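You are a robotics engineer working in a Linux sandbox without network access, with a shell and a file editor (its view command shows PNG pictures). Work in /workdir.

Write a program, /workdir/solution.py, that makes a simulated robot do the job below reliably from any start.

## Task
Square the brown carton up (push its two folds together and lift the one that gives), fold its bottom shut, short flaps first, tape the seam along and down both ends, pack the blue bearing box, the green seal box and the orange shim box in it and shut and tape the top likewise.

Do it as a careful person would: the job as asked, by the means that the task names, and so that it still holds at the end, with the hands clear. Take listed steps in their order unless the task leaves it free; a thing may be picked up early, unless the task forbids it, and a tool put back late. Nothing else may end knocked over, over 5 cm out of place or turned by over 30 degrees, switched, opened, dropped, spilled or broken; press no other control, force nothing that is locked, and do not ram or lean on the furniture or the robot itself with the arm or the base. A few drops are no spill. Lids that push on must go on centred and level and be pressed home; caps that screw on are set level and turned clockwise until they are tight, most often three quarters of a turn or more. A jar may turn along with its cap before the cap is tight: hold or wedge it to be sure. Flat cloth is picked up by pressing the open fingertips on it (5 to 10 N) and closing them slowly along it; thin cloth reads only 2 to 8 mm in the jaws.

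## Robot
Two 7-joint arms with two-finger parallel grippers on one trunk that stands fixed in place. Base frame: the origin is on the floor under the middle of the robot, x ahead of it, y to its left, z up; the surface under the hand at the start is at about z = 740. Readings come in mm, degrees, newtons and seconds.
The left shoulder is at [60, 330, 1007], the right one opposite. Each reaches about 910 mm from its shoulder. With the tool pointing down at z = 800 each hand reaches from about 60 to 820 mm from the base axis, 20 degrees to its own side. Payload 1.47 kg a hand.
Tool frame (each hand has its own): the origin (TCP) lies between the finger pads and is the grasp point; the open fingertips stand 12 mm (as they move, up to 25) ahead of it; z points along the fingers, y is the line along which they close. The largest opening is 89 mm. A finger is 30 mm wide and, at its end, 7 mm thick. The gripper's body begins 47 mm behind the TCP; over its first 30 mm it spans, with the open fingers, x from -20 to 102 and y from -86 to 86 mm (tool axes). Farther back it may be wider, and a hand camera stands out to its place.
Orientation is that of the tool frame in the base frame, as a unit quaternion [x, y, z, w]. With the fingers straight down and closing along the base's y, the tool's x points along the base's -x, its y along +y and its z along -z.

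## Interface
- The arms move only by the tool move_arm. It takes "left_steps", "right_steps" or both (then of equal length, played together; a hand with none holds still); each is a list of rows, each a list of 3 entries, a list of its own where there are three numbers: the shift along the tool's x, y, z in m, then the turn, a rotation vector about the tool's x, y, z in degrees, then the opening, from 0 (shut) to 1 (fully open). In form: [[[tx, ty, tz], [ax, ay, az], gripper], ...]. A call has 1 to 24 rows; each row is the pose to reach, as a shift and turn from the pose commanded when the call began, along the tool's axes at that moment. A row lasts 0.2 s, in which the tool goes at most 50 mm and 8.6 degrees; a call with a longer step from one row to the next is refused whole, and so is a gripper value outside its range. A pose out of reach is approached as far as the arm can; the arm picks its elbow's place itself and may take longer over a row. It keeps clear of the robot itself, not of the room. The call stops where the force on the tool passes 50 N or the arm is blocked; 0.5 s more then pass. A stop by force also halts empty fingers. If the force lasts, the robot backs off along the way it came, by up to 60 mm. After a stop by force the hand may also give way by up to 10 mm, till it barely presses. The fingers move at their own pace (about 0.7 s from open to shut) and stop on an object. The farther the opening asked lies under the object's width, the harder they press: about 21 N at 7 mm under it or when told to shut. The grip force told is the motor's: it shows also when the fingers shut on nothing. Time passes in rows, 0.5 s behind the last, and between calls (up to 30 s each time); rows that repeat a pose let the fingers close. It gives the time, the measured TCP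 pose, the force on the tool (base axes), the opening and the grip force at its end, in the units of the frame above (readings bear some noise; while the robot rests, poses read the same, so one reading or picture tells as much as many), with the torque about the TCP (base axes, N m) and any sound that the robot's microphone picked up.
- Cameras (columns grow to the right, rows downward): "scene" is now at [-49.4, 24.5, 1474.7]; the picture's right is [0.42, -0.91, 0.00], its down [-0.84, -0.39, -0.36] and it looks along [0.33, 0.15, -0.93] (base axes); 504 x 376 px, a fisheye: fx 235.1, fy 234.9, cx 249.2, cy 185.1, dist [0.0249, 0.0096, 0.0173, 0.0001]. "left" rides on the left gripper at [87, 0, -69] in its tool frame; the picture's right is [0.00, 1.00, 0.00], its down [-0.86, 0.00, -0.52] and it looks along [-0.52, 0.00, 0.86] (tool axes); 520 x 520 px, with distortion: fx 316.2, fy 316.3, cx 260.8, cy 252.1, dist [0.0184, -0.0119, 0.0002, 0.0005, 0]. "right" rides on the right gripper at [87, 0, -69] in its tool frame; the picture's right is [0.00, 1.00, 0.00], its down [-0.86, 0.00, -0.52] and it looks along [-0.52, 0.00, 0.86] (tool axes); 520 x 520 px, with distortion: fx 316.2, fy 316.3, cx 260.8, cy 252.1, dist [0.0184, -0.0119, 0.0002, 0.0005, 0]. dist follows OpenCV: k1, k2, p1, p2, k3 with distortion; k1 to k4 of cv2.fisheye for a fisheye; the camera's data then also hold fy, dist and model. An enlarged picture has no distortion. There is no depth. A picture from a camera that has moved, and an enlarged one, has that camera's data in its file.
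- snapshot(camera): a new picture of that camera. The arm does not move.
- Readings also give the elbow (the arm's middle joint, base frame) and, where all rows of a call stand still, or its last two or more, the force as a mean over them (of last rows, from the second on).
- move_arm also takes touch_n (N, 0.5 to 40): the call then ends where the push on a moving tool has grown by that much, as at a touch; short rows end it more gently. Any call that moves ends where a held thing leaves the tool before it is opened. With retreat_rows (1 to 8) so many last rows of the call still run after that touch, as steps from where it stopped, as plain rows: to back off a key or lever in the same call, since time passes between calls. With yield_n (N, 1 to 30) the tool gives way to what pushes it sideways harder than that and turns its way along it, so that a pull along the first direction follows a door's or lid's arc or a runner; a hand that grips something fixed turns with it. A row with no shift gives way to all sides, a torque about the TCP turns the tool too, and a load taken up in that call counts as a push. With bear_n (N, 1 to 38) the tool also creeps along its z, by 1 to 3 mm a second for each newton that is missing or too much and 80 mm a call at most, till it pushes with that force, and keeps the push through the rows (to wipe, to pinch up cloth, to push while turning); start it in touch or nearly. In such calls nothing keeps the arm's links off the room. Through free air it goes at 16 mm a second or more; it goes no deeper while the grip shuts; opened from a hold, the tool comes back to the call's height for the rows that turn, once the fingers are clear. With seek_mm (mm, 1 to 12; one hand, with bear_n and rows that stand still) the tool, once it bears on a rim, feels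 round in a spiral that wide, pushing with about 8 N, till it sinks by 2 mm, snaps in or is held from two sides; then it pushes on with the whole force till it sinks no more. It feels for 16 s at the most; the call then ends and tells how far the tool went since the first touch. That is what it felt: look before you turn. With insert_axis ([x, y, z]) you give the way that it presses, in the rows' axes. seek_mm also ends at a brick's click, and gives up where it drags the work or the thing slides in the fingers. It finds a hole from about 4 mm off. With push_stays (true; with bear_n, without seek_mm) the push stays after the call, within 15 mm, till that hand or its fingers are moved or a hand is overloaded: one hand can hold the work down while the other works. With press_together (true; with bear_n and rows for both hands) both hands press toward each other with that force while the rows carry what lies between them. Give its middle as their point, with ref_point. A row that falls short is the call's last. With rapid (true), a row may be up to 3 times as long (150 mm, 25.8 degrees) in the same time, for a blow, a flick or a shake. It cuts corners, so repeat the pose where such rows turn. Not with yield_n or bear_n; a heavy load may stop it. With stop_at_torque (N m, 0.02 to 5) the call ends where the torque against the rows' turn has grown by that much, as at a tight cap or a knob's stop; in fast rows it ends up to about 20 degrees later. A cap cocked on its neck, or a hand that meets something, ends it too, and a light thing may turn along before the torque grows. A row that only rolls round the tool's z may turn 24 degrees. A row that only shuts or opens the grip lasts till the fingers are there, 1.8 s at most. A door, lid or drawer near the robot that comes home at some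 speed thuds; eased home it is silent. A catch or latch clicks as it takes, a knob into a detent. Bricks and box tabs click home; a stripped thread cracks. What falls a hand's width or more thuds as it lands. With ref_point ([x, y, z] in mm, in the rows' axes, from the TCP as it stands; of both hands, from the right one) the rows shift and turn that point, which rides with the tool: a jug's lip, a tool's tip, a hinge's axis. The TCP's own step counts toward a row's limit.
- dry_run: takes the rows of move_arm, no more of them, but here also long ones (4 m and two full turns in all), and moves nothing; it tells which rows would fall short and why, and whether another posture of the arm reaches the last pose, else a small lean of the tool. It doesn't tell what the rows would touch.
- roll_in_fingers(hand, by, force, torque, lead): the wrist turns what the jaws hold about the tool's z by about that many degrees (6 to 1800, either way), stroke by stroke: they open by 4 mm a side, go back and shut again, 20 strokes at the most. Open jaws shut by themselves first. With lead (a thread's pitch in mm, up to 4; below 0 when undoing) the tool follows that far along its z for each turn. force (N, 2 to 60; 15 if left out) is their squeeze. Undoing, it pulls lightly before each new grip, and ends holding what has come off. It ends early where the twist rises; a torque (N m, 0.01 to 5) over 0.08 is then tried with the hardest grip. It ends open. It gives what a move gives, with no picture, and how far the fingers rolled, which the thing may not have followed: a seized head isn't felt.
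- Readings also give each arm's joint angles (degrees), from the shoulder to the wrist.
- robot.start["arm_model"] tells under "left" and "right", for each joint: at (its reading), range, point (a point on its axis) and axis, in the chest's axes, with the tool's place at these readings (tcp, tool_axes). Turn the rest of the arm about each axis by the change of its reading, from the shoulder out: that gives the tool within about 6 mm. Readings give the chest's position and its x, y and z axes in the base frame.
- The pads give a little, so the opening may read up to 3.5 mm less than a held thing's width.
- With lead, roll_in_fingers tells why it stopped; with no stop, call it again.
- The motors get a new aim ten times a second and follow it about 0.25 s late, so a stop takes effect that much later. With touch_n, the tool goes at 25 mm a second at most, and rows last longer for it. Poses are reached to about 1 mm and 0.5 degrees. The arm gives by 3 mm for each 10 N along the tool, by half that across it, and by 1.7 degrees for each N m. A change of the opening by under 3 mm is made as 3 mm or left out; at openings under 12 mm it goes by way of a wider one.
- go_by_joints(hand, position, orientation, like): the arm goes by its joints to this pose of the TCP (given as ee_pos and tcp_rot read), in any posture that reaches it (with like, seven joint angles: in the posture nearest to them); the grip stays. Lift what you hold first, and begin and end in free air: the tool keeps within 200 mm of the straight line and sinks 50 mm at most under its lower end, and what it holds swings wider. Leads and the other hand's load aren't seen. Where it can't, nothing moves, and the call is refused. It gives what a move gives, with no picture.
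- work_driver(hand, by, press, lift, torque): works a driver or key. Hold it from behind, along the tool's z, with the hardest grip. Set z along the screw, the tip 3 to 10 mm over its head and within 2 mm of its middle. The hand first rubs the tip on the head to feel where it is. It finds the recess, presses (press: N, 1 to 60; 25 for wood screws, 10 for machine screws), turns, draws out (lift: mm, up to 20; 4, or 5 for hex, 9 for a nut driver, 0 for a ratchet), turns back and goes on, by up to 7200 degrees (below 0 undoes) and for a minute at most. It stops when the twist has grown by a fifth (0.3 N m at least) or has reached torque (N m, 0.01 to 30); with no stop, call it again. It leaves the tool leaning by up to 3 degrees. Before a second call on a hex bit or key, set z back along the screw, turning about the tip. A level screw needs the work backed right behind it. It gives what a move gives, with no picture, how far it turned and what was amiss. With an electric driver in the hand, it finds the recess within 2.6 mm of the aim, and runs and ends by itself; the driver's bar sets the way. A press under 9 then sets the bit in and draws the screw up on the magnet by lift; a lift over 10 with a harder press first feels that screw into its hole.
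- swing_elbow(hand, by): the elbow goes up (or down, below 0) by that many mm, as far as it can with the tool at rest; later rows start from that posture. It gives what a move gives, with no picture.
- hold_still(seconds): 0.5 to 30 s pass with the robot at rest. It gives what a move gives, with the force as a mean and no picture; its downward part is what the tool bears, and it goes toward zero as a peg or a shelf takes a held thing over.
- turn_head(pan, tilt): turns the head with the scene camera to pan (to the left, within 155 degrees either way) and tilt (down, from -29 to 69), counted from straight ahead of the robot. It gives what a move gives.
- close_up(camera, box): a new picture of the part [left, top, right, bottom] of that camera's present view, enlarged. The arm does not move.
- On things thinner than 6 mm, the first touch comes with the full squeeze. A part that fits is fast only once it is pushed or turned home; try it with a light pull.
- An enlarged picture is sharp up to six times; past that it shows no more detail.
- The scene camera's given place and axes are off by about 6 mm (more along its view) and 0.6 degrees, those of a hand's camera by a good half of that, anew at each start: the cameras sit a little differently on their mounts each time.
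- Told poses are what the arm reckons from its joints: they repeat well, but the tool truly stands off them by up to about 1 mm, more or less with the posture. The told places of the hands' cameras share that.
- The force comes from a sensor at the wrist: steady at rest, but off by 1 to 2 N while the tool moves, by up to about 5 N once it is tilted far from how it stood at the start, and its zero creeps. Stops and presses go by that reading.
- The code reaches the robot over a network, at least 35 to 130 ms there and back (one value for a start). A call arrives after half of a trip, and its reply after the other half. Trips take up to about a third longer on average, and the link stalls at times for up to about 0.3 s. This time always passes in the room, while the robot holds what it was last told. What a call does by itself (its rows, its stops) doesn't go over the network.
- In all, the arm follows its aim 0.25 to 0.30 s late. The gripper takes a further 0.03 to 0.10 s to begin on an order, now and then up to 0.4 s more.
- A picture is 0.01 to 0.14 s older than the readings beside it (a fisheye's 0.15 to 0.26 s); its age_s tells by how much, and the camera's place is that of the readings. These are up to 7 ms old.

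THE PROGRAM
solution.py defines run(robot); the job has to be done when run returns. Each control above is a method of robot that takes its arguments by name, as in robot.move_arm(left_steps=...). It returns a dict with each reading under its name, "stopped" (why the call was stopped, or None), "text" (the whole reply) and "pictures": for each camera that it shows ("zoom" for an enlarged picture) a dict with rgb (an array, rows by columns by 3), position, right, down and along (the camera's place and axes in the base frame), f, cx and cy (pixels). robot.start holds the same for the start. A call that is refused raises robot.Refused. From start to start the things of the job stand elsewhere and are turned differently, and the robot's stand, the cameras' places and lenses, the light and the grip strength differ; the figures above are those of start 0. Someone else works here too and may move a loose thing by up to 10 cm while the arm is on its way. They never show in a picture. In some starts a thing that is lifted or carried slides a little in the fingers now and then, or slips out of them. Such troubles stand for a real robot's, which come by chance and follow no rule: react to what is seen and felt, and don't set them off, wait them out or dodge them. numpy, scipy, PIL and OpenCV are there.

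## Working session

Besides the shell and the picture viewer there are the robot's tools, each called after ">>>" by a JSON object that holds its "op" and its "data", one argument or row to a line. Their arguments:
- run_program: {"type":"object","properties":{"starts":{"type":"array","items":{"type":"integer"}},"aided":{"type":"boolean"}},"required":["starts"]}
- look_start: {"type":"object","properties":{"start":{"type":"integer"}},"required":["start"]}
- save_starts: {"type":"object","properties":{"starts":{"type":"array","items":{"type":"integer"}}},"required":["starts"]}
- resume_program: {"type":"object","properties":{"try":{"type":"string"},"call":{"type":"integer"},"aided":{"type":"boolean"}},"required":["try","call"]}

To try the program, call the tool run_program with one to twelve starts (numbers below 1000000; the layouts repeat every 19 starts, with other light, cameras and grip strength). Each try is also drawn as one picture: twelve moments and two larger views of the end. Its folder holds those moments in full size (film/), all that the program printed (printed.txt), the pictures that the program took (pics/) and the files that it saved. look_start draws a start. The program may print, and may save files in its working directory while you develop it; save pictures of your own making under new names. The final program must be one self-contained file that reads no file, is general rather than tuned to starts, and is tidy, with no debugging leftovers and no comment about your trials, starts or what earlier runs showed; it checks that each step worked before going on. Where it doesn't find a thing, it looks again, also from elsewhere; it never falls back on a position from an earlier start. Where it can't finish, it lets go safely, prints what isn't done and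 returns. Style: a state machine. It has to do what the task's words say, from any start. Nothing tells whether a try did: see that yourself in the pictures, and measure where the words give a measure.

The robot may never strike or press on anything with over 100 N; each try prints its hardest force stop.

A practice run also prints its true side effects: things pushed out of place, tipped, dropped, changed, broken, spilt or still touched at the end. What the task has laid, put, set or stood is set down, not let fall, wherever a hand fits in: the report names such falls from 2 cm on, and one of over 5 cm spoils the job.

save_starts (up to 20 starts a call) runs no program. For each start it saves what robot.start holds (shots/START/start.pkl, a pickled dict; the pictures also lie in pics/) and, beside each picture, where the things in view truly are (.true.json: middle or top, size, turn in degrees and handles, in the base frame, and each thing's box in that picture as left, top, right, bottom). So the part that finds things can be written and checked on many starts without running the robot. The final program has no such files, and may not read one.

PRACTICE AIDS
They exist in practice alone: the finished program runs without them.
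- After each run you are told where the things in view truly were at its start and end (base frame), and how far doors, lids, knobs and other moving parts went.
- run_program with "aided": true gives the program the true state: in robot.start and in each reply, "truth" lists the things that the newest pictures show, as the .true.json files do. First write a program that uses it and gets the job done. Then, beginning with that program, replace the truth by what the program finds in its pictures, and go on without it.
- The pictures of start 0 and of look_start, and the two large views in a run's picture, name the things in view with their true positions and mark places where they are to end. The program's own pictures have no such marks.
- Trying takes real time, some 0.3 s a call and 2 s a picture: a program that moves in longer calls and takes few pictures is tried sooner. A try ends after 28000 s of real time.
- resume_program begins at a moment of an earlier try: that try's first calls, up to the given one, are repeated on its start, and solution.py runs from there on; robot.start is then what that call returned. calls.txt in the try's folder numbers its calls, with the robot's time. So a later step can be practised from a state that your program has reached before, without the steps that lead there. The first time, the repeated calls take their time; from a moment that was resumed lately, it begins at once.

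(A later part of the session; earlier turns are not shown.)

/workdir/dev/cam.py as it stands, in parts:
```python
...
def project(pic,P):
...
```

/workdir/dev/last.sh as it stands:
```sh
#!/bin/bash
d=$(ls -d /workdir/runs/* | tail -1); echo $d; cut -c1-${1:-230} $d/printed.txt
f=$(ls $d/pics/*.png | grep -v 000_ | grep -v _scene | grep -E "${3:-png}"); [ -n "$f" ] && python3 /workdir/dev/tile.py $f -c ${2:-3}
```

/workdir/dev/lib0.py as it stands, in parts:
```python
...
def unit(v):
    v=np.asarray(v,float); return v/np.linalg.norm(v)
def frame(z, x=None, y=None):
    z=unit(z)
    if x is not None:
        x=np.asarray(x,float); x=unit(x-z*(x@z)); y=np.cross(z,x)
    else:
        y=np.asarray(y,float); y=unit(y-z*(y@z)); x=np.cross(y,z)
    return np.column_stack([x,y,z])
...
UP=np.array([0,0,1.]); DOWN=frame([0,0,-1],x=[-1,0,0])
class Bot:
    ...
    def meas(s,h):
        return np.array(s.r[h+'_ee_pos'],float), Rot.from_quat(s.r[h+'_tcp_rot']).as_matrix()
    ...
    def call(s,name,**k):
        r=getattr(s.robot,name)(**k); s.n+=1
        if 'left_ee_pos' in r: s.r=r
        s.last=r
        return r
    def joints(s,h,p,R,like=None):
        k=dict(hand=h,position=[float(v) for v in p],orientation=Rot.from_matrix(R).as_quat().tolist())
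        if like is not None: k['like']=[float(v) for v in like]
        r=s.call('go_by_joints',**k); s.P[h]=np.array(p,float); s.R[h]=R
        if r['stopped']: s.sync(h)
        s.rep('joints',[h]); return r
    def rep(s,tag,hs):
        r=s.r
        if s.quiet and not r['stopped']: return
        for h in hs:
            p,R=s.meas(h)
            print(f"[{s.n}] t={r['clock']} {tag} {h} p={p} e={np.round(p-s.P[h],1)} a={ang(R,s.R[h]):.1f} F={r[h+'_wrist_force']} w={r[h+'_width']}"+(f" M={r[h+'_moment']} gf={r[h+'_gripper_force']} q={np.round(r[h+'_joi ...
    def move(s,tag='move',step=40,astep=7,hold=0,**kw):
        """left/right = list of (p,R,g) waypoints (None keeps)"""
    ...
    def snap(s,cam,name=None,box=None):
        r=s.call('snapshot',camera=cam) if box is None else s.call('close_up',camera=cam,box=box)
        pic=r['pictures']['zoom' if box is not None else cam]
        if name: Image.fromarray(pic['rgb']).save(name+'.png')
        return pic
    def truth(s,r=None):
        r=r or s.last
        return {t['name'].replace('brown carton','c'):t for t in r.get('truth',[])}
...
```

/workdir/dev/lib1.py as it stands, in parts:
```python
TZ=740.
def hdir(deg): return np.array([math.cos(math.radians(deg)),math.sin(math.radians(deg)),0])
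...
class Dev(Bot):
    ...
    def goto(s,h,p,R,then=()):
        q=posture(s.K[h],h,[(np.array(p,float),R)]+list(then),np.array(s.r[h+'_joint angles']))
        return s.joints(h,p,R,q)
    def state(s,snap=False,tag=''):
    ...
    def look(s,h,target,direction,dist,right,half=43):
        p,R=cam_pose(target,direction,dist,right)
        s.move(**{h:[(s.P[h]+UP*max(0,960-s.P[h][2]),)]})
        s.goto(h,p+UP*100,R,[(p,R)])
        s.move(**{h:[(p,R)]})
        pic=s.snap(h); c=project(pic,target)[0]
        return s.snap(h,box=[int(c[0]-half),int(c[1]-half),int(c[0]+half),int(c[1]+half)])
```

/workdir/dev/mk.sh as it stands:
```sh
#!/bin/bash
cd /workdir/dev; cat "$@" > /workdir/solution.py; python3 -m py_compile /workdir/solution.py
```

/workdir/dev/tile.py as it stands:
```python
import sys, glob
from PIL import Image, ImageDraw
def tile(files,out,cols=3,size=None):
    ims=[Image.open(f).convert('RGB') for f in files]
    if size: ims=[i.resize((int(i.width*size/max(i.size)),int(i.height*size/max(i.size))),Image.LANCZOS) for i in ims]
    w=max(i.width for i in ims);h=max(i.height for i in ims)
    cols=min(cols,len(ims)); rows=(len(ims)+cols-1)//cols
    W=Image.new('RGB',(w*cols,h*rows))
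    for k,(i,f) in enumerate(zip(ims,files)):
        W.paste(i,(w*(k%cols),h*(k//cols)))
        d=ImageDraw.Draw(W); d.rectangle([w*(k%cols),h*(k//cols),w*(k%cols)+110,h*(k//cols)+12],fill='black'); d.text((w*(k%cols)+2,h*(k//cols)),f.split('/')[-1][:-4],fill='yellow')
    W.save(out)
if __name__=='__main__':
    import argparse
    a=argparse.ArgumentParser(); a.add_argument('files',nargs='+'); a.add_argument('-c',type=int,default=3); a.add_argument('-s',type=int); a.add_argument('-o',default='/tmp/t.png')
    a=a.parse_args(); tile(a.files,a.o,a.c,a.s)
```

View /tmp/t.png

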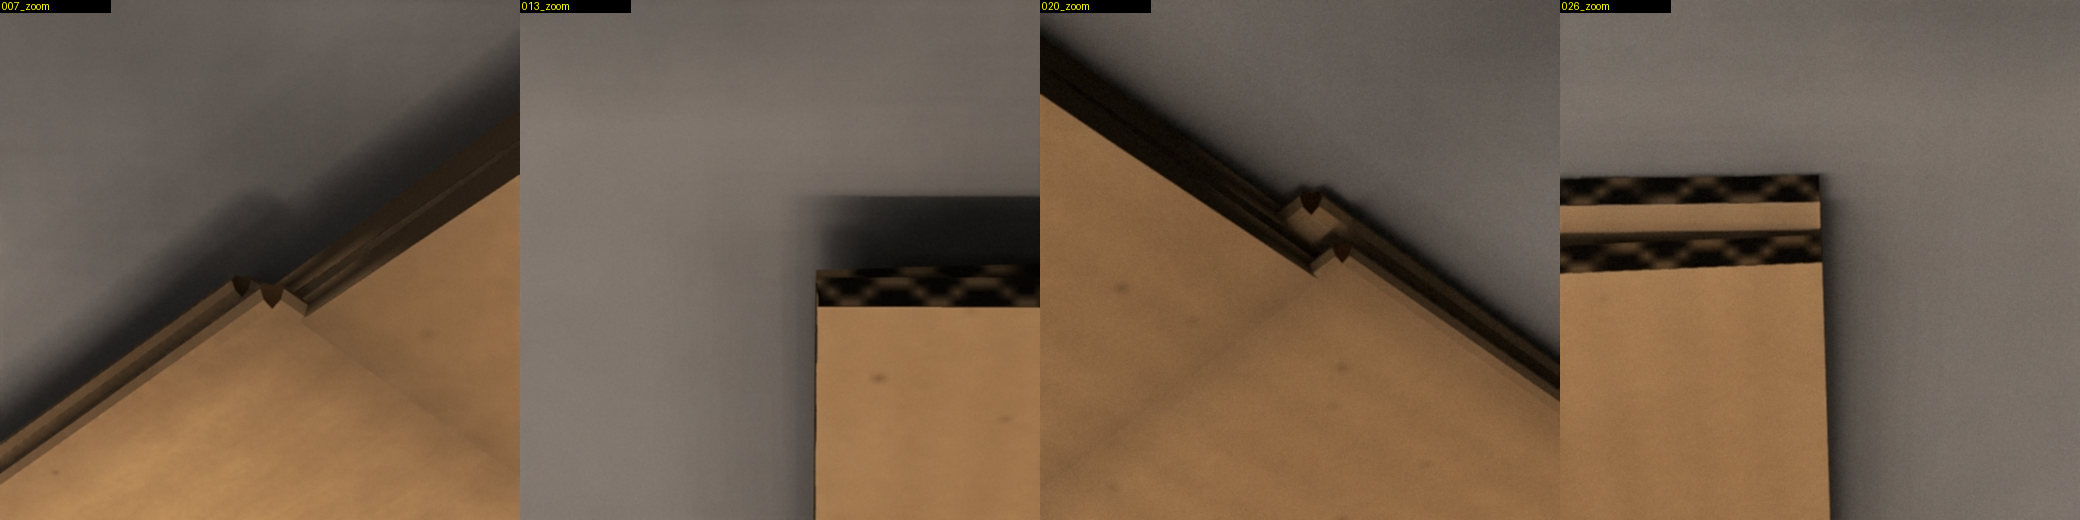

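```bash
cd /workdir/dev; cat > e2.py <<'EOF'
def lean(d,deg): return d*math.sin(math.radians(deg))-UP*math.cos(math.radians(deg))
def run(robot):
    b=Dev(robot); b.quiet=True
    b.call('turn_head',pan=0,tilt=50)
    c=np.array([520,-17,TZ]); u=hdir(-88); v=np.cross(UP,u)
    RL=frame(lean(u,8),x=-v); RR=frame(lean(-u,8),x=-v)
    fl=c-u*110; fr=c+u*260
    TIP=25
    pl=fl-u*14+UP*1-RL[:,2]*TIP; pr=fr+u*14+UP*1-RR[:,2]*TIP
    b.goto('left',pl+UP*120,RL,[(pl,RL)])
    b.goto('right',pr+UP*120,RR,[(pr,RR),(pr-u*200+UP*140,RR)])
    b.move(left=[(None,None,0)],right=[(None,None,0)],hold=3)
    b.move(left=[(pl+UP*15,)],right=[(pr+UP*15,)])
    b.move('touchL',left=[(pl-UP*15,)],touch_n=3,step=3)
    b.move('touchR',right=[(pr-UP*15,)],touch_n=3,step=3)
    b.state(True)
    zl=b.P['left'][2]; zr=b.P['right'][2]
    for hl,hr in [(0.3,7.5),(0.3,9),(0.3,5),(0.3,1)]:
        t=b.truth()['c']; c=np.array(t['centre']); c[2]=TZ
        pl=c-u*124-RL[:,2]*TIP; pr=c+u*274-RR[:,2]*TIP; pl[2]=zl+hl; pr[2]=zr+hr
        b.quiet=True
        b.move(left=[(pl,)],right=[(pr,)])
        b.move('squeeze',left=[(pl+u*20,)],right=[(pr-u*20,)],step=3,hold=2)
        b.quiet=False
        b.rep(f'--- {hl} {hr}',['left','right']); b.state()
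        p0=b.P['right'].copy()
        for dz in(8,16,28):
            b.move('lift',right=[(p0+UP*dz-u*dz*dz/300,)],step=3); b.state()
        if b.truth()['c left wall']['now']>5: break
        b.quiet=True
        b.move(right=[(p0,)],step=5)
        b.move(left=[(pl,)],right=[(pr,)],step=5)
    b.snap('scene',box=[180,130,360,260])
EOF
./mk.sh lib0.py kin.py cam.py model.py lib1.py e2.py
```

```text
(no output)
```

>>> {"op": "run_program", "data": {
  "starts": [14],
  "aided": true
}}

```text
start 14: the program ran to its end; ended at 24 s after 14 calls; force stops 0; side effects: sp carton is still touched; sp carton right is still touched; sp carton back is still touched; sp carton left is still touched; picture: runs/007_start14/film.png
truly, at the start (base frame, mm): brown carton middle [520.0, -17.0, 742.0], turned -88.0 degrees; blue bearing box middle [411.0, 273.0, 758.0], turned 81.0 degrees; brown carton inside top [478.0, -19.0, 818.0], turned -88.0 degrees; green seal box middle [598.0, 271.0, 750.0], turned 84.0 degrees; orange shim box middle [378.0, 175.0, 752.0], turned 175.0 degrees; brown carton back wall middle [526.0, -167.0, 751.0], turned to 178.0 degrees (shut 90.0, open 0.0); brown carton back top flap middle [612.0, -164.0, 751.0], turned to 0.0 degrees (shut 90.0, open 0.0); brown carton back bottom flap middle [440.0, -171.0, 751.0], turned to 0.0 degrees (shut 90.0, open 0.0); brown carton front top flap middle [606.0, -14.0, 742.0], turned to 0.0 degrees (shut 90.0, open 0.0); brown carton left wall middle [518.0, 18.0, 748.0], turned to 2.0 degrees (shut 90.0, open 0.0); brown carton front bottom flap middle [433.0, -21.0, 742.0], turned to 0.0 degrees (shut 90.0, open 0.0); brown carton left top flap middle [601.0, 21.0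, 748.0], turned to 0.0 degrees (shut 90.0, open 0.0); brown carton left bottom flap middle [436.0, 14.0, 748.0], turned to 0.0 degrees (shut 90.0, open 0.0); carton leaflet middle [822.0, -24.0, 873.0], turned -75.0 degrees; red tape gun middle [534.0, -492.0, 769.0], turned 1.0 degrees
truly, at the end (base frame, mm): brown carton middle [521.0, -18.0, 742.0], turned -88.0 degrees; blue bearing box middle [411.0, 273.0, 758.0], turned 81.0 degrees; brown carton inside top [479.0, -19.0, 818.0], turned -88.0 degrees; green seal box middle [598.0, 271.0, 750.0], turned 84.0 degrees; orange shim box middle [378.0, 175.0, 752.0], turned 175.0 degrees; brown carton left wall middle [520.0, 20.0, 762.0], turned to 12.7 degrees (shut 90.0, open 0.0); brown carton right wall middle [529.0, -201.0, 758.0], turned to 12.7 degrees (shut 90.0, open 0.0); brown carton left top flap middle [602.0, 23.0, 762.0], turned to 0.0 degrees (shut 90.0, open 0.0); brown carton left bottom flap middle [437.0, 16.0, 762.0], turned to 0.0 degrees (shut 90.0, open 0.0); brown carton back wall middle [527.0, -164.0, 779.0], turned to 167.3 degrees (shut 90.0, open 0.0); brown carton right bottom flap middle [446.0, -204.0, 758.0], turned to -0.0 degrees (shut 90.0, open 0.0); brown carton back bottom flap middle [441.0, -167.0, 779.0], turned to 0.0 degrees (shut 90.0, open 0.0); brown carton front top flap middle [608.0, -14.0, 742.0], turned to 0.0 degrees (shut 90.0, open 0.0); brown carton back top flap middle [614.0, -160.0, 779.0], turned to 0.0 degrees (shut 90.0, open 0.0); brown carton front bottom flap middle [435.0, -21.0, 742.0], turned to 0.0 degrees (shut 90.0, open 0.0); red tape gun middle [534.0, -492.0, 769.0], turned 1.0 degrees
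truly, parts that move: brown carton back wall turns from 90 (shut) to 0 (open) degrees: 178 at the start, 167.3 to 178 on the way, 167.3 at the end; brown carton back top flap turns from 90 (shut) to 0 (open) degrees: 0 at the start, 0 to 0 on the way, 0 at the end; brown carton back bottom flap turns from 90 (shut) to 0 (open) degrees: 0 at the start, 0 to 0 on the way, 0 at the end; brown carton front top flap turns from 90 (shut) to 0 (open) degrees: 0 at the start, 0 to 0 on the way, 0 at the end; brown carton left wall turns from 90 (shut) to 0 (open) degrees: 2 at the start, 2 to 12.7 on the way, 12.7 at the end; brown carton front bottom flap turns from 90 (shut) to 0 (open) degrees: 0 at the start, 0 to 0 on the way, 0 at the end; brown carton left top flap turns from 90 (shut) to 0 (open) degrees: 0 at the start, 0 to 0 on the way, 0 at the end; brown carton left bottom flap turns from 90 (shut) to 0 (open) degrees: 0 at the start, 0 to 0 on the way, 0 at the end
[6] t=14.2 touchL left p=[515.2 110.8 764.5] e=[-0.4  0.4 13.7] a=0.3 F=[-0.5, 0.0, 0.0] w=0.0 row 7 (left hand): touch
[7] t=16.2 touchR right p=[ 529.1 -294.1  764.6] e=[-0.6  0.2 13.8] a=0.2 F=[0.0, -0.1, 1.1] w=0.0 row 7 (right hand): touch
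   STATE  bB=0 bT=0 bw=178 fB=0 fT=0 lB=0 lT=0 lw=2 ([520.0, -17.0, 742.0], -88.0, 0) [478.0, -19.0, 818.0]
[10] t=19.4 --- 0.3 7.5 left p=[517.5 100.4 765.1] e=[ 1.3 10.   0.3] a=1.1 F=[-2.3, 14.5, 4.1] w=0.0 
[10] t=19.4 --- 0.3 7.5 right p=[ 530.5 -284.1  772.3] e=[ 1.5 -9.8  0.2] a=1.1 F=[0.6, -13.7, 1.5] w=0.0 
   STATE  bB=0 bT=0 bw=178 fB=0 fT=0 lB=0 lT=0 lw=2 ([521.0, -18.0, 742.0], -88.0, 0) [479.0, -19.0, 818.0]
[11] t=20.7 lift right p=[ 530.3 -283.7  779. ] e=[ 1.3 -9.6 -1.1] a=1.2 F=[0.7, -13.7, -0.2] w=0.0 
   STATE  bB=0 bT=0 bw=176 fB=0 fT=0 lB=0 lT=0 lw=4 ([521.0, -18.0, 742.0], -88.0, 0) [479.0, -19.0, 818.0]
[12] t=21.9 lift right p=[ 530.5 -282.8  787.4] e=[ 1.5 -9.3 -0.7] a=1.2 F=[0.3, -13.3, 0.6] w=0.0 
   STATE  bB=0 bT=0 bw=172 fB=0 fT=0 lB=0 lT=0 lw=8 ([521.0, -18.0, 742.0], -88.0, 0) [479.0, -19.0, 818.0]
[13] t=23.5 lift right p=[ 530.3 -280.5  800.1] e=[ 1.4 -8.8  0. ] a=1.2 F=[1.0, -14.3, 1.0] w=0.0 
   STATE  bB=0 bT=0 bw=167 fB=0 fT=0 lB=0 lT=0 lw=13 ([521.0, -18.0, 742.0], -88.0, 0) [479.0, -19.0, 818.0]
```

```bash
cd /workdir/dev; cat > e2.py <<'EOF'
def lean(d,deg): return d*math.sin(math.radians(deg))-UP*math.cos(math.radians(deg))
def run(robot):
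    b=Dev(robot); b.quiet=True
    b.call('turn_head',pan=0,tilt=50)
    c=np.array([520,-17,TZ]); u=hdir(-88); v=np.cross(UP,u)
    RL=frame(lean(u,8),x=-v); RR=frame(lean(-u,8),x=-v)
    fl=c-u*110; fr=c+u*260
    TIP=24
    tl=fl-u*14+UP*1.3; tr=fr+u*14+UP*8.5
    pl=tl-RL[:,2]*TIP; pr=tr-RR[:,2]*TIP
    b.goto('left',pl+UP*120,RL,[(pl,RL),(pl,frame(lean(u,40),x=-v))])
    b.goto('right',pr+UP*120,RR,[(pr,RR),(pr-u*200+UP*140,RR)])
    b.move(left=[(None,None,0)],right=[(None,None,0)],hold=3)
    b.move(left=[(pl+UP*15,)],right=[(pr+UP*15,)])
    b.move(left=[(pl,)],right=[(pr,)],step=4)
    b.state(True)
    b.move('squeeze',left=[(pl+u*19,)],right=[(pr-u*19,)],step=3,hold=2)
    b.quiet=False
    def pose(th,ll):
        t=math.radians(th); t0=math.radians(2)
        sq=12*np.interp(th,[15,45],[1,0])
        RL=frame(lean(u,ll),x=-v)
        l=tl+u*(7+sq)+UP*7*(math.sin(math.radians(ll))-0.14)-RL[:,2]*TIP
        r=pr-u*(7+sq)+u*150*(math.cos(t)-math.cos(t0))+UP*(150*(math.sin(t)-math.sin(t0))-np.interp(th,[30,90],[0,15]))
        return dict(left=[(l,RL)],right=[(r,RR)])
    for th,ll in [(8,8),(15,8),(25,8),(35,15),(45,22),(60,35),(75,42),(90,45)]:
        b.move(f'arc{th}',step=5 if th<20 else 10,astep=3,hold=2,**pose(th,ll))
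        b.state()
        if th in(45,90): b.snap('scene',box=[180,130,360,260])
    for th in (80,70,60,45):
        b.move(f'back{th}',step=10,hold=2,right=[(pose(90,45)['right'][0][0]+u*150*math.cos(math.radians(th)),)])
        b.state()
    b.call('hold_still',seconds=5)
    b.state()
    b.snap('scene',box=[180,130,360,260])
EOF
./mk.sh lib0.py kin.py cam.py model.py lib1.py e2.py
```

```text
(no output)
```

>>> {"op": "run_program", "data": {
  "starts": [14],
  "aided": true
}}

```text
start 14: the program ran to its end; ended at 48 s after 24 calls; force stops 0; side effects: sp carton left is still touched; picture: runs/008_start14/film.png
truly, at the start (base frame, mm): brown carton middle [520.0, -17.0, 742.0], turned -88.0 degrees; blue bearing box middle [411.0, 273.0, 758.0], turned 81.0 degrees; brown carton inside top [478.0, -19.0, 818.0], turned -88.0 degrees; green seal box middle [598.0, 271.0, 750.0], turned 84.0 degrees; orange shim box middle [378.0, 175.0, 752.0], turned 175.0 degrees; brown carton back wall middle [526.0, -167.0, 751.0], turned to 178.0 degrees (shut 90.0, open 0.0); brown carton back top flap middle [612.0, -164.0, 751.0], turned to 0.0 degrees (shut 90.0, open 0.0); brown carton back bottom flap middle [440.0, -171.0, 751.0], turned to 0.0 degrees (shut 90.0, open 0.0); brown carton front top flap middle [606.0, -14.0, 742.0], turned to 0.0 degrees (shut 90.0, open 0.0); brown carton left wall middle [518.0, 18.0, 748.0], turned to 2.0 degrees (shut 90.0, open 0.0); brown carton front bottom flap middle [433.0, -21.0, 742.0], turned to 0.0 degrees (shut 90.0, open 0.0); brown carton left top flap middle [601.0, 21.0, 748.0], turned to 0.0 degrees (shut 90.0, open 0.0); brown carton left bottom flap middle [436.0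, 14.0, 748.0], turned to 0.0 degrees (shut 90.0, open 0.0); carton leaflet middle [822.0, -24.0, 873.0], turned -75.0 degrees; red tape gun middle [534.0, -492.0, 769.0], turned 1.0 degrees
truly, at the end (base frame, mm): brown carton middle [520.0, -14.0, 744.0], turned -88.0 degrees; blue bearing box middle [411.0, 273.0, 758.0], turned 81.0 degrees; brown carton inside top [478.0, -18.0, 821.0], turned -88.0 degrees; green seal box middle [598.0, 271.0, 750.0], turned 84.0 degrees; orange shim box middle [378.0, 175.0, 752.0], turned 175.0 degrees; brown carton left wall middle [518.0, 32.0, 789.0], turned to 31.6 degrees (shut 90.0, open 0.0); brown carton left top flap middle [600.0, 35.0, 789.0], turned to 0.0 degrees (shut 90.0, open 0.0); brown carton left bottom flap middle [435.0, 29.0, 789.0], turned to 0.0 degrees (shut 90.0, open 0.0); brown carton back wall middle [525.0, -144.0, 824.0], turned to 148.4 degrees (shut 90.0, open 0.0); brown carton right wall middle [527.0, -190.0, 780.0], turned to 31.6 degrees (shut 90.0, open 0.0); brown carton back bottom flap middle [439.0, -147.0, 824.0], turned to 0.0 degrees (shut 90.0, open 0.0); brown carton back top flap middle [611.0, -140.0, 824.0], turned to 0.0 degrees (shut 90.0, open 0.0); brown carton right bottom flap middle [445.0, -193.0, 780.0], turned to -0.0 degrees (shut 90.0, open 0.0); brown carton front top flap middle [606.0, -10.0, 745.0], turned to 0.2 degrees (shut 90.0, open 0.0); brown carton right top flap middle [609.0, -186.0, 780.0], turned to -0.0 degrees (shut 90.0, open 0.0); brown carton front bottom flap middle [433.0, -17.0, 745.0], turned to 0.2 degrees (shut 90.0, open 0.0)
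truly, parts that move: brown carton back wall turns from 90 (shut) to 0 (open) degrees: 178 at the start, 89.5 to 178 on the way, 148.4 at the end; brown carton back top flap turns from 90 (shut) to 0 (open) degrees: 0 at the start, 0 to 0 on the way, 0 at the end; brown carton back bottom flap turns from 90 (shut) to 0 (open) degrees: 0 at the start, 0 to 0 on the way, 0 at the end; brown carton front top flap turns from 90 (shut) to 0 (open) degrees: 0 at the start, 0 to 0.2 on the way, 0.2 at the end; brown carton left wall turns from 90 (shut) to 0 (open) degrees: 2 at the start, 2 to 90.5 on the way, 31.6 at the end; brown carton front bottom flap turns from 90 (shut) to 0 (open) degrees: 0 at the start, 0 to 0.2 on the way, 0.2 at the end; brown carton left top flap turns from 90 (shut) to 0 (open) degrees: 0 at the start, 0 to 0 on the way, 0 at the end; brown carton left bottom flap turns from 90 (shut) to 0 (open) degrees: 0 at the start, 0 to 0 on the way, 0 at the end
3 -0.7] a=0.5 F=[-0.1, 4.0, -1.4] w=0.0 
[12] t=28.9 arc35 right p=[ 528.7 -258.8  851.4] e=[ 0.3 -2.6 -0.4] a=0.3 F=[0.4, -4.1, 0.8] w=0.0 
   STATE  bB=0 bT=0 bw=146 fB=0 fT=0 lB=0 lT=0 lw=34 ([520.0, -17.0, 742.0], -88.0, 0) [478.0, -18.0, 819.0]
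[13] t=30.5 arc45 left p=[515.6 111.2 764.3] e=[-0.   2.3 -0.9] a=0.5 F=[0.1, 3.4, -1.8] w=0.0 
[13] t=30.5 arc45 right p=[ 528.6 -245.6  869.7] e=[ 0.7 -2.2  0.4] a=0.3 F=[0.3, -3.3, 0.7] w=0.0 
   STATE  bB=0 bT=0 bw=141 fB=0 fT=0 lB=0 lT=0 lw=39 ([520.0, -13.0, 746.0], -88.0, 1) [478.0, -14.0, 822.0]
[15] t=32.6 arc60 left p=[515.3 116.  763.4] e=[-0.1  2.3 -0.6] a=0.4 F=[-0.1, 3.6, -2.3] w=0.0 
[15] t=32.6 arc60 right p=[ 527.7 -214.   890.4] e=[ 0.9 -1.7  1. ] a=0.2 F=[0.3, -4.4, 3.1] w=0.0 
   STATE  bB=0 bT=0 bw=123 fB=0 fT=0 lB=0 lT=0 lw=57 rB=-0 ([520.0, -12.0, 744.0], -87.0, 1) [478.0, -16.0, 821.0]
[16] t=34.4 arc75 left p=[516.2 119.5 762.5] e=[ 0.8  3.5 -0.3] a=0.6 F=[-0.9, 6.0, -2.0] w=0.0 
[16] t=34.4 arc75 right p=[ 527.1 -179.1  906.8] e=[ 1.5 -2.9  6.1] a=0.2 F=[-2.4, -7.0, 12.6] w=0.0 
   STATE  bB=0 bT=0 bw=108 fB=0 fT=0 lB=0 lT=0 lw=72 rB=-0 ([521.0, -11.0, 745.0], -87.0, 2) [479.0, -15.0, 822.0]
[17] t=36.2 arc90 left p=[515.7 121.7 762.3] e=[0.4 4.8 0.1] a=0.6 F=[-0.5, 6.7, -2.1] w=0.0 
[17] t=36.2 arc90 right p=[ 526.  -135.3  914.5] e=[ 1.8  2.1 12.5] a=0.7 F=[-3.3, -3.3, 22.1] w=0.0 
   STATE  bB=0 bT=0 bw=90 fB=0 fT=0 lB=0 lT=0 lw=90 rB=-0 ([521.0, -12.0, 746.0], -87.0, 2) [479.0, -17.0, 822.0]
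[19] t=37.8 back80 right p=[ 527.4 -163.8  910.5] e=[ 2.3 -0.4  8.5] a=0.6 F=[-1.1, -4.9, 15.6] w=0.0 
   STATE  bB=0 bT=0 bw=100 fB=0 fT=0 lB=0 lT=0 lw=80 rB=-0 rw=80 ([521.0, -12.0, 745.0], -87.0, 2) [479.0, -17.0, 822.0]
[20] t=39.4 back70 right p=[ 527.5 -189.6  904. ] e=[ 1.5 -1.   2. ] a=0.3 F=[0.9, -2.0, 4.0] w=0.0 
   STATE  bB=0 bT=0 bw=110 fB=0 fT=0 lB=0 lT=0 lw=70 rB=-0 rw=70 ([521.0, -13.0, 746.0], -87.0, 2) [479.0, -17.0, 822.0]
[21] t=41.0 back60 right p=[ 526.7 -212.2  901.5] e=[-0.1  0.1 -0.5] a=0.2 F=[0.2, 0.0, 0.4] w=0.0 
   STATE  bB=0 bT=0 bw=148 fB=0 fT=0 lB=0 lT=0 lw=32 rB=-0 rw=32 ([520.0, -14.0, 745.0], -88.0, 2) [478.0, -18.0, 821.0]
[22] t=42.9 back45 right p=[ 527.9 -243.7  902. ] e=[-0.  -0.3 -0. ] a=0.2 F=[0.3, 0.2, 0.0] w=0.0 
   STATE  bB=0 bT=0 bw=148 fB=0 fT=0 lB=0 lT=0 lw=32 rB=-0 rw=32 ([520.0, -14.0, 744.0], -88.0, 1) [478.0, -18.0, 821.0]
   STATE  bB=0 bT=0 bw=148 fB=0 fT=0 lB=0 lT=0 lw=32 rB=-0 rw=32 ([520.0, -14.0, 744.0], -88.0, 1) [478.0, -18.0, 821.0]
```

```bash
/workdir/dev/last.sh 200 3 zoom | head -14
```

```text
/workdir/runs/008_start14
   STATE  bB=0 bT=0 bw=178 fB=0 fT=0 lB=0 lT=0 lw=2 ([520.0, -17.0, 742.0], -88.0, 0) [478.0, -19.0, 818.0]
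[9] t=23.9 arc8 left p=[517.3 100.7 765.4] e=[1.1 9.4 0.3] a=1.0 F=[-0.9, 12.3, 1.4] w=0.0 
[9] t=23.9 arc8 right p=[ 530.7 -282.4  787.3] e=[ 1.7 -8.6 -0.6] a=1.0 F=[0.4, -12.2, 0.2] w=0.0 
   STATE  bB=0 bT=0 bw=172 fB=0 fT=0 lB=0 lT=0 lw=8 ([521.0, -17.0, 742.0], -88.0, 0) [479.0, -19.0, 818.0]
[10] t=25.7 arc15 left p=[517.4 100.9 765.3] e=[1.2 9.6 0.2] a=1.1 F=[-1.4, 13.3, 1.4] w=0.0 
[10] t=25.7 arc15 right p=[ 530.  -278.7  805.7] e=[ 1.2 -8.5 -0.2] a=0.9 F=[0.4, -12.2, 1.7] w=0.0 
   STATE  bB=0 bT=0 bw=165 fB=0 fT=0 lB=0 lT=0 lw=15 ([521.0, -17.0, 742.0], -88.0, 0) [479.0, -19.0, 818.0]
[11] t=27.3 arc25 left p=[517.4 101.5 765. ] e=[ 1.3  6.2 -0.1] a=0.6 F=[-0.4, 8.7, 0.2] w=0.0 
[11] t=27.3 arc25 right p=[ 529.4 -270.3  830.8] e=[ 0.7 -5.1  0.4] a=0.6 F=[0.7, -8.3, 1.2] w=0.0 
   STATE  bB=0 bT=0 bw=155 fB=0 fT=0 lB=0 lT=0 lw=25 ([521.0, -17.0, 742.0], -88.0, 0) [479.0, -19.0, 818.0]
[12] t=28.9 arc35 left p=[516.  105.4 764.6] e=[ 0.2  3.3 -0.7] a=0.5 F=[-0.1, 4.0, -1.4] w=0.0 
[12] t=28.9 arc35 right p=[ 528.7 -258.8  851.4] e=[ 0.3 -2.6 -0.4] a=0.3 F=[0.4, -4.1, 0.8] w=0.0 
   STATE  bB=0 bT=0 bw=146 fB=0 fT=0 lB=0 lT=0 lw=34 ([520.0, -17.0, 742.0], -88.0, 0) [478.0, -18.0, 819.0]
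```

View /tmp/t.png

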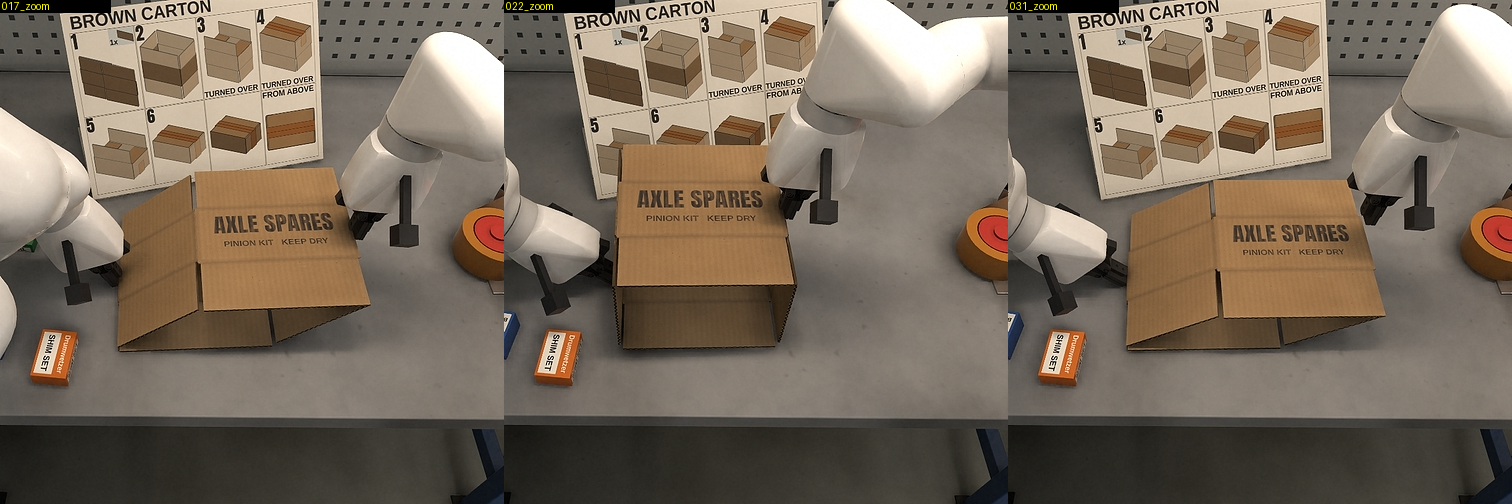

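```bash
cd /workdir/dev; cat > e3.py <<'EOF'
def gridview(pic,o,a,bb,ra,rb,s=0.5,name=None,step=20):
    A=np.arange(ra[0],ra[1],s); B=np.arange(rb[0],rb[1],s)
    X,Y=np.meshgrid(A,B)
    uv=project(pic,o+X.reshape(-1,1)*a+Y.reshape(-1,1)*bb).astype(np.float32)
    im=cv2.remap(pic['rgb'],uv[:,0].reshape(X.shape),uv[:,1].reshape(X.shape),cv2.INTER_CUBIC)
    ov=im.copy()
    for x in range(-400,400,step):
        if ra[0]<=x<ra[1]: cv2.line(ov,(int((x-ra[0])/s),0),(int((x-ra[0])/s),2000),(0,255,255) if x else (255,0,0),1); cv2.putText(im,str(x),(int((x-ra[0])/s)-8,10),0,0.3,(255,255,0)); cv2.putText(ov,str(x),(int((x-ra[0])/s)-8,10),0,0.3,(255,255,0))
        if rb[0]<=x<rb[1]: cv2.line(ov,(0,int((x-rb[0])/s)),(2000,int((x-rb[0])/s)),(0,255,255) if x else (255,0,0),1); cv2.putText(im,str(x),(0,int((x-rb[0])/s)),0,0.3,(255,255,0)); cv2.putText(ov,str(x),(0,int((x-rb[0])/s)),0,0.3,(255,255,0))
    im=cv2.addWeighted(im,0.75,ov,0.25,0)
    if name: Image.fromarray(im).save(name+'.png')
    return im
def run(robot):
    b=Dev(robot); b.quiet=True
    b.call('turn_head',pan=0,tilt=50)
    pic=b.snap('scene'); cam=np.array(pic['position'])
    p=np.array([520,-30,900.]); d=unit(p-cam)
    b.move(left=[(np.array([400,280,1050.]),)])
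    z=np.array([0,1,0.]); z=unit(z-d*(z@d))
    for nm,R,gs in(('yz',frame(z,x=d),(1,0.5,0)),('xz',frame(z,y=-d),(0,))):
        b.goto('right',p,R)
        for g in gs:
            b.move(right=[(None,None,g)],hold=4)
            pp,RR=b.meas('right')
            c=project(pic,pp-RR[:,2]*90)[0]
            zp=b.snap('scene',box=[int(c[0]-52),int(c[1]-52),int(c[0]+52),int(c[1]+52)])
            gridview(zp,pp,RR[:,2],RR[:,1] if nm=='yz' else RR[:,0],(-240,40),(-120,120),name=f'g_{nm}{g}')
    b.move(right=[(np.array([500,-250,1000.]),None,1)])
    g=np.array([534,-492,769.]); gx=hdir(1); gy=np.cross(UP,gx)
    nose=g+gx*135-gy*45
    for i,(t,d,dist,r,half) in enumerate([(nose,-UP,200,-gy,60),(nose,gx*0.3-gy*0.8-UP,170,gy+gx,60),(nose,-gy*1.0-UP*0.7,170,gx,70),(nose,gx*0.3+gy*0.8-UP,170,gy-gx,70),(g,-UP,330,-gy,160)]):
        try:
            zp=b.look('right',t,d,dist,r,half)
            if i==0: gridview(zp,g+UP*25,gx,-gy,(90,170),(10,80),s=0.13,name='g_nose',step=10)
            if i==4: gridview(zp,g+UP*12,gx,-gy,(-170,170),(-80,80),s=0.5,name='g_gun')
        except robot.Refused as e: print(i,e)
EOF
./mk.sh lib0.py kin.py cam.py model.py lib1.py e3.py; sed -n '1,/^    return im/p' e3.py >> cam.py
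```

```text
(no output)
```

>>> {"op": "run_program", "data": {
  "starts": [14],
  "aided": true
}}

```text
start 14: the program ran to its end; ended at 52 s after 39 calls; force stops 0; side effects: none; picture: runs/009_start14/film.png
truly, at the start (base frame, mm): brown carton middle [520.0, -17.0, 742.0], turned -88.0 degrees; blue bearing box middle [411.0, 273.0, 758.0], turned 81.0 degrees; brown carton inside top [478.0, -19.0, 818.0], turned -88.0 degrees; green seal box middle [598.0, 271.0, 750.0], turned 84.0 degrees; orange shim box middle [378.0, 175.0, 752.0], turned 175.0 degrees; brown carton back wall middle [526.0, -167.0, 751.0], turned to 178.0 degrees (shut 90.0, open 0.0); brown carton back top flap middle [612.0, -164.0, 751.0], turned to 0.0 degrees (shut 90.0, open 0.0); brown carton back bottom flap middle [440.0, -171.0, 751.0], turned to 0.0 degrees (shut 90.0, open 0.0); brown carton front top flap middle [606.0, -14.0, 742.0], turned to 0.0 degrees (shut 90.0, open 0.0); brown carton left wall middle [518.0, 18.0, 748.0], turned to 2.0 degrees (shut 90.0, open 0.0); brown carton front bottom flap middle [433.0, -21.0, 742.0], turned to 0.0 degrees (shut 90.0, open 0.0); brown carton left top flap middle [601.0, 21.0, 748.0], turned to 0.0 degrees (shut 90.0, open 0.0); brown carton left bottom flap middle [436.0, 14.0, 748.0], turned to 0.0 degrees (shut 90.0, open 0.0); carton leaflet middle [822.0, -24.0, 873.0], turned -75.0 degrees; red tape gun middle [534.0, -492.0, 769.0], turned 1.0 degrees
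truly, at the end (base frame, mm): brown carton middle [520.0, -17.0, 742.0], turned -88.0 degrees; blue bearing box middle [411.0, 273.0, 758.0], turned 81.0 degrees; brown carton inside top [478.0, -19.0, 818.0], turned -88.0 degrees; green seal box middle [598.0, 271.0, 750.0], turned 84.0 degrees; orange shim box middle [378.0, 175.0, 752.0], turned 175.0 degrees; red tape gun middle [534.0, -492.0, 769.0], turned 1.0 degrees; brown carton left bottom flap middle [436.0, 14.0, 748.0], turned to 0.0 degrees (shut 90.0, open 0.0); brown carton left wall middle [518.0, 18.0, 748.0], turned to 2.0 degrees (shut 90.0, open 0.0); brown carton left top flap middle [601.0, 21.0, 748.0], turned to 0.0 degrees (shut 90.0, open 0.0); brown carton right bottom flap middle [445.0, -206.0, 744.0], turned to -0.0 degrees (shut 90.0, open 0.0); brown carton right wall middle [527.0, -202.0, 744.0], turned to 2.0 degrees (shut 90.0, open 0.0); brown carton front bottom flap middle [433.0, -21.0, 742.0], turned to 0.0 degrees (shut 90.0, open 0.0); brown carton right top flap middle [610.0, -199.0, 744.0], turned to -0.0 degrees (shut 90.0, open 0.0); brown carton back bottom flap middle [440.0, -171.0, 751.0], turned to 0.0 degrees (shut 90.0, open 0.0); brown carton back wall middle [526.0, -167.0, 751.0], turned to 178.0 degrees (shut 90.0, open 0.0); brown carton front top flap middle [606.0, -14.0, 742.0], turned to 0.0 degrees (shut 90.0, open 0.0)
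truly, parts that move: brown carton back wall turns from 90 (shut) to 0 (open) degrees: 178 at the start, 178 to 178 on the way, 178 at the end; brown carton back top flap turns from 90 (shut) to 0 (open) degrees: 0 at the start, 0 to 0 on the way, 0 at the end; brown carton back bottom flap turns from 90 (shut) to 0 (open) degrees: 0 at the start, 0 to 0 on the way, 0 at the end; brown carton front top flap turns from 90 (shut) to 0 (open) degrees: 0 at the start, 0 to 0 on the way, 0 at the end; brown carton left wall turns from 90 (shut) to 0 (open) degrees: 2 at the start, 2 to 2 on the way, 2 at the end; brown carton front bottom flap turns from 90 (shut) to 0 (open) degrees: 0 at the start, 0 to 0 on the way, 0 at the end; brown carton left top flap turns from 90 (shut) to 0 (open) degrees: 0 at the start, 0 to 0 on the way, 0 at the end; brown carton left bottom flap turns from 90 (shut) to 0 (open) degrees: 0 at the start, 0 to 0 on the way, 0 at the end
[3] t=3.3 move left p=[ 449.5  265.3 1001.1] e=[ 49.5 -14.7 -48.9] a=0.5 F=[-0.1, -0.1, -0.1] w=88.8 row 3 (left hand): the arm was blocked
      the left forearm leant on something, up to 64 N
      right hand out of reach, approached as far as the arm can: row 3 (row 3: the arm is stretched; short by 11.0 mm and 0.0 degrees)
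```

```bash
cd /workdir; d=$(ls -d runs/* | tail -1); ls $d $d/pics; python3 dev/tile.py $d/g_yz* $d/g_xz* -c 2 -o /tmp/t.png;  python3 dev/tile.py $d/g_nose.png $d/g_gun.png $(ls $d/pics/*zoom.png | tail -n +6 | head -3) -c 3 -o /tmp/t2.png
```

```text
runs/009_start14:
calls.txt
film
film.png
g_gun.png
g_nose.png
g_xz0.png
g_yz0.5.png
g_yz0.png
g_yz1.png
pics
printed.txt
solution.py

runs/009_start14/pics:
000_left.json
000_left.png
000_right.json
000_right.png
000_scene.json
000_scene.png
002_scene.json
002_scene.png
007_zoom.json
007_zoom.png
009_zoom.json
009_zoom.png
012_zoom.json
012_zoom.png
015_zoom.json
015_zoom.png
022_right.json
022_right.png
023_zoom.json
023_zoom.png
028_right.json
028_right.png
029_zoom.json
029_zoom.png
034_right.json
034_right.png
035_zoom.json
035_zoom.png
040_right.json
040_right.png
041_zoom.json
041_zoom.png
046_right.json
046_right.png
047_zoom.json
047_zoom.png
```

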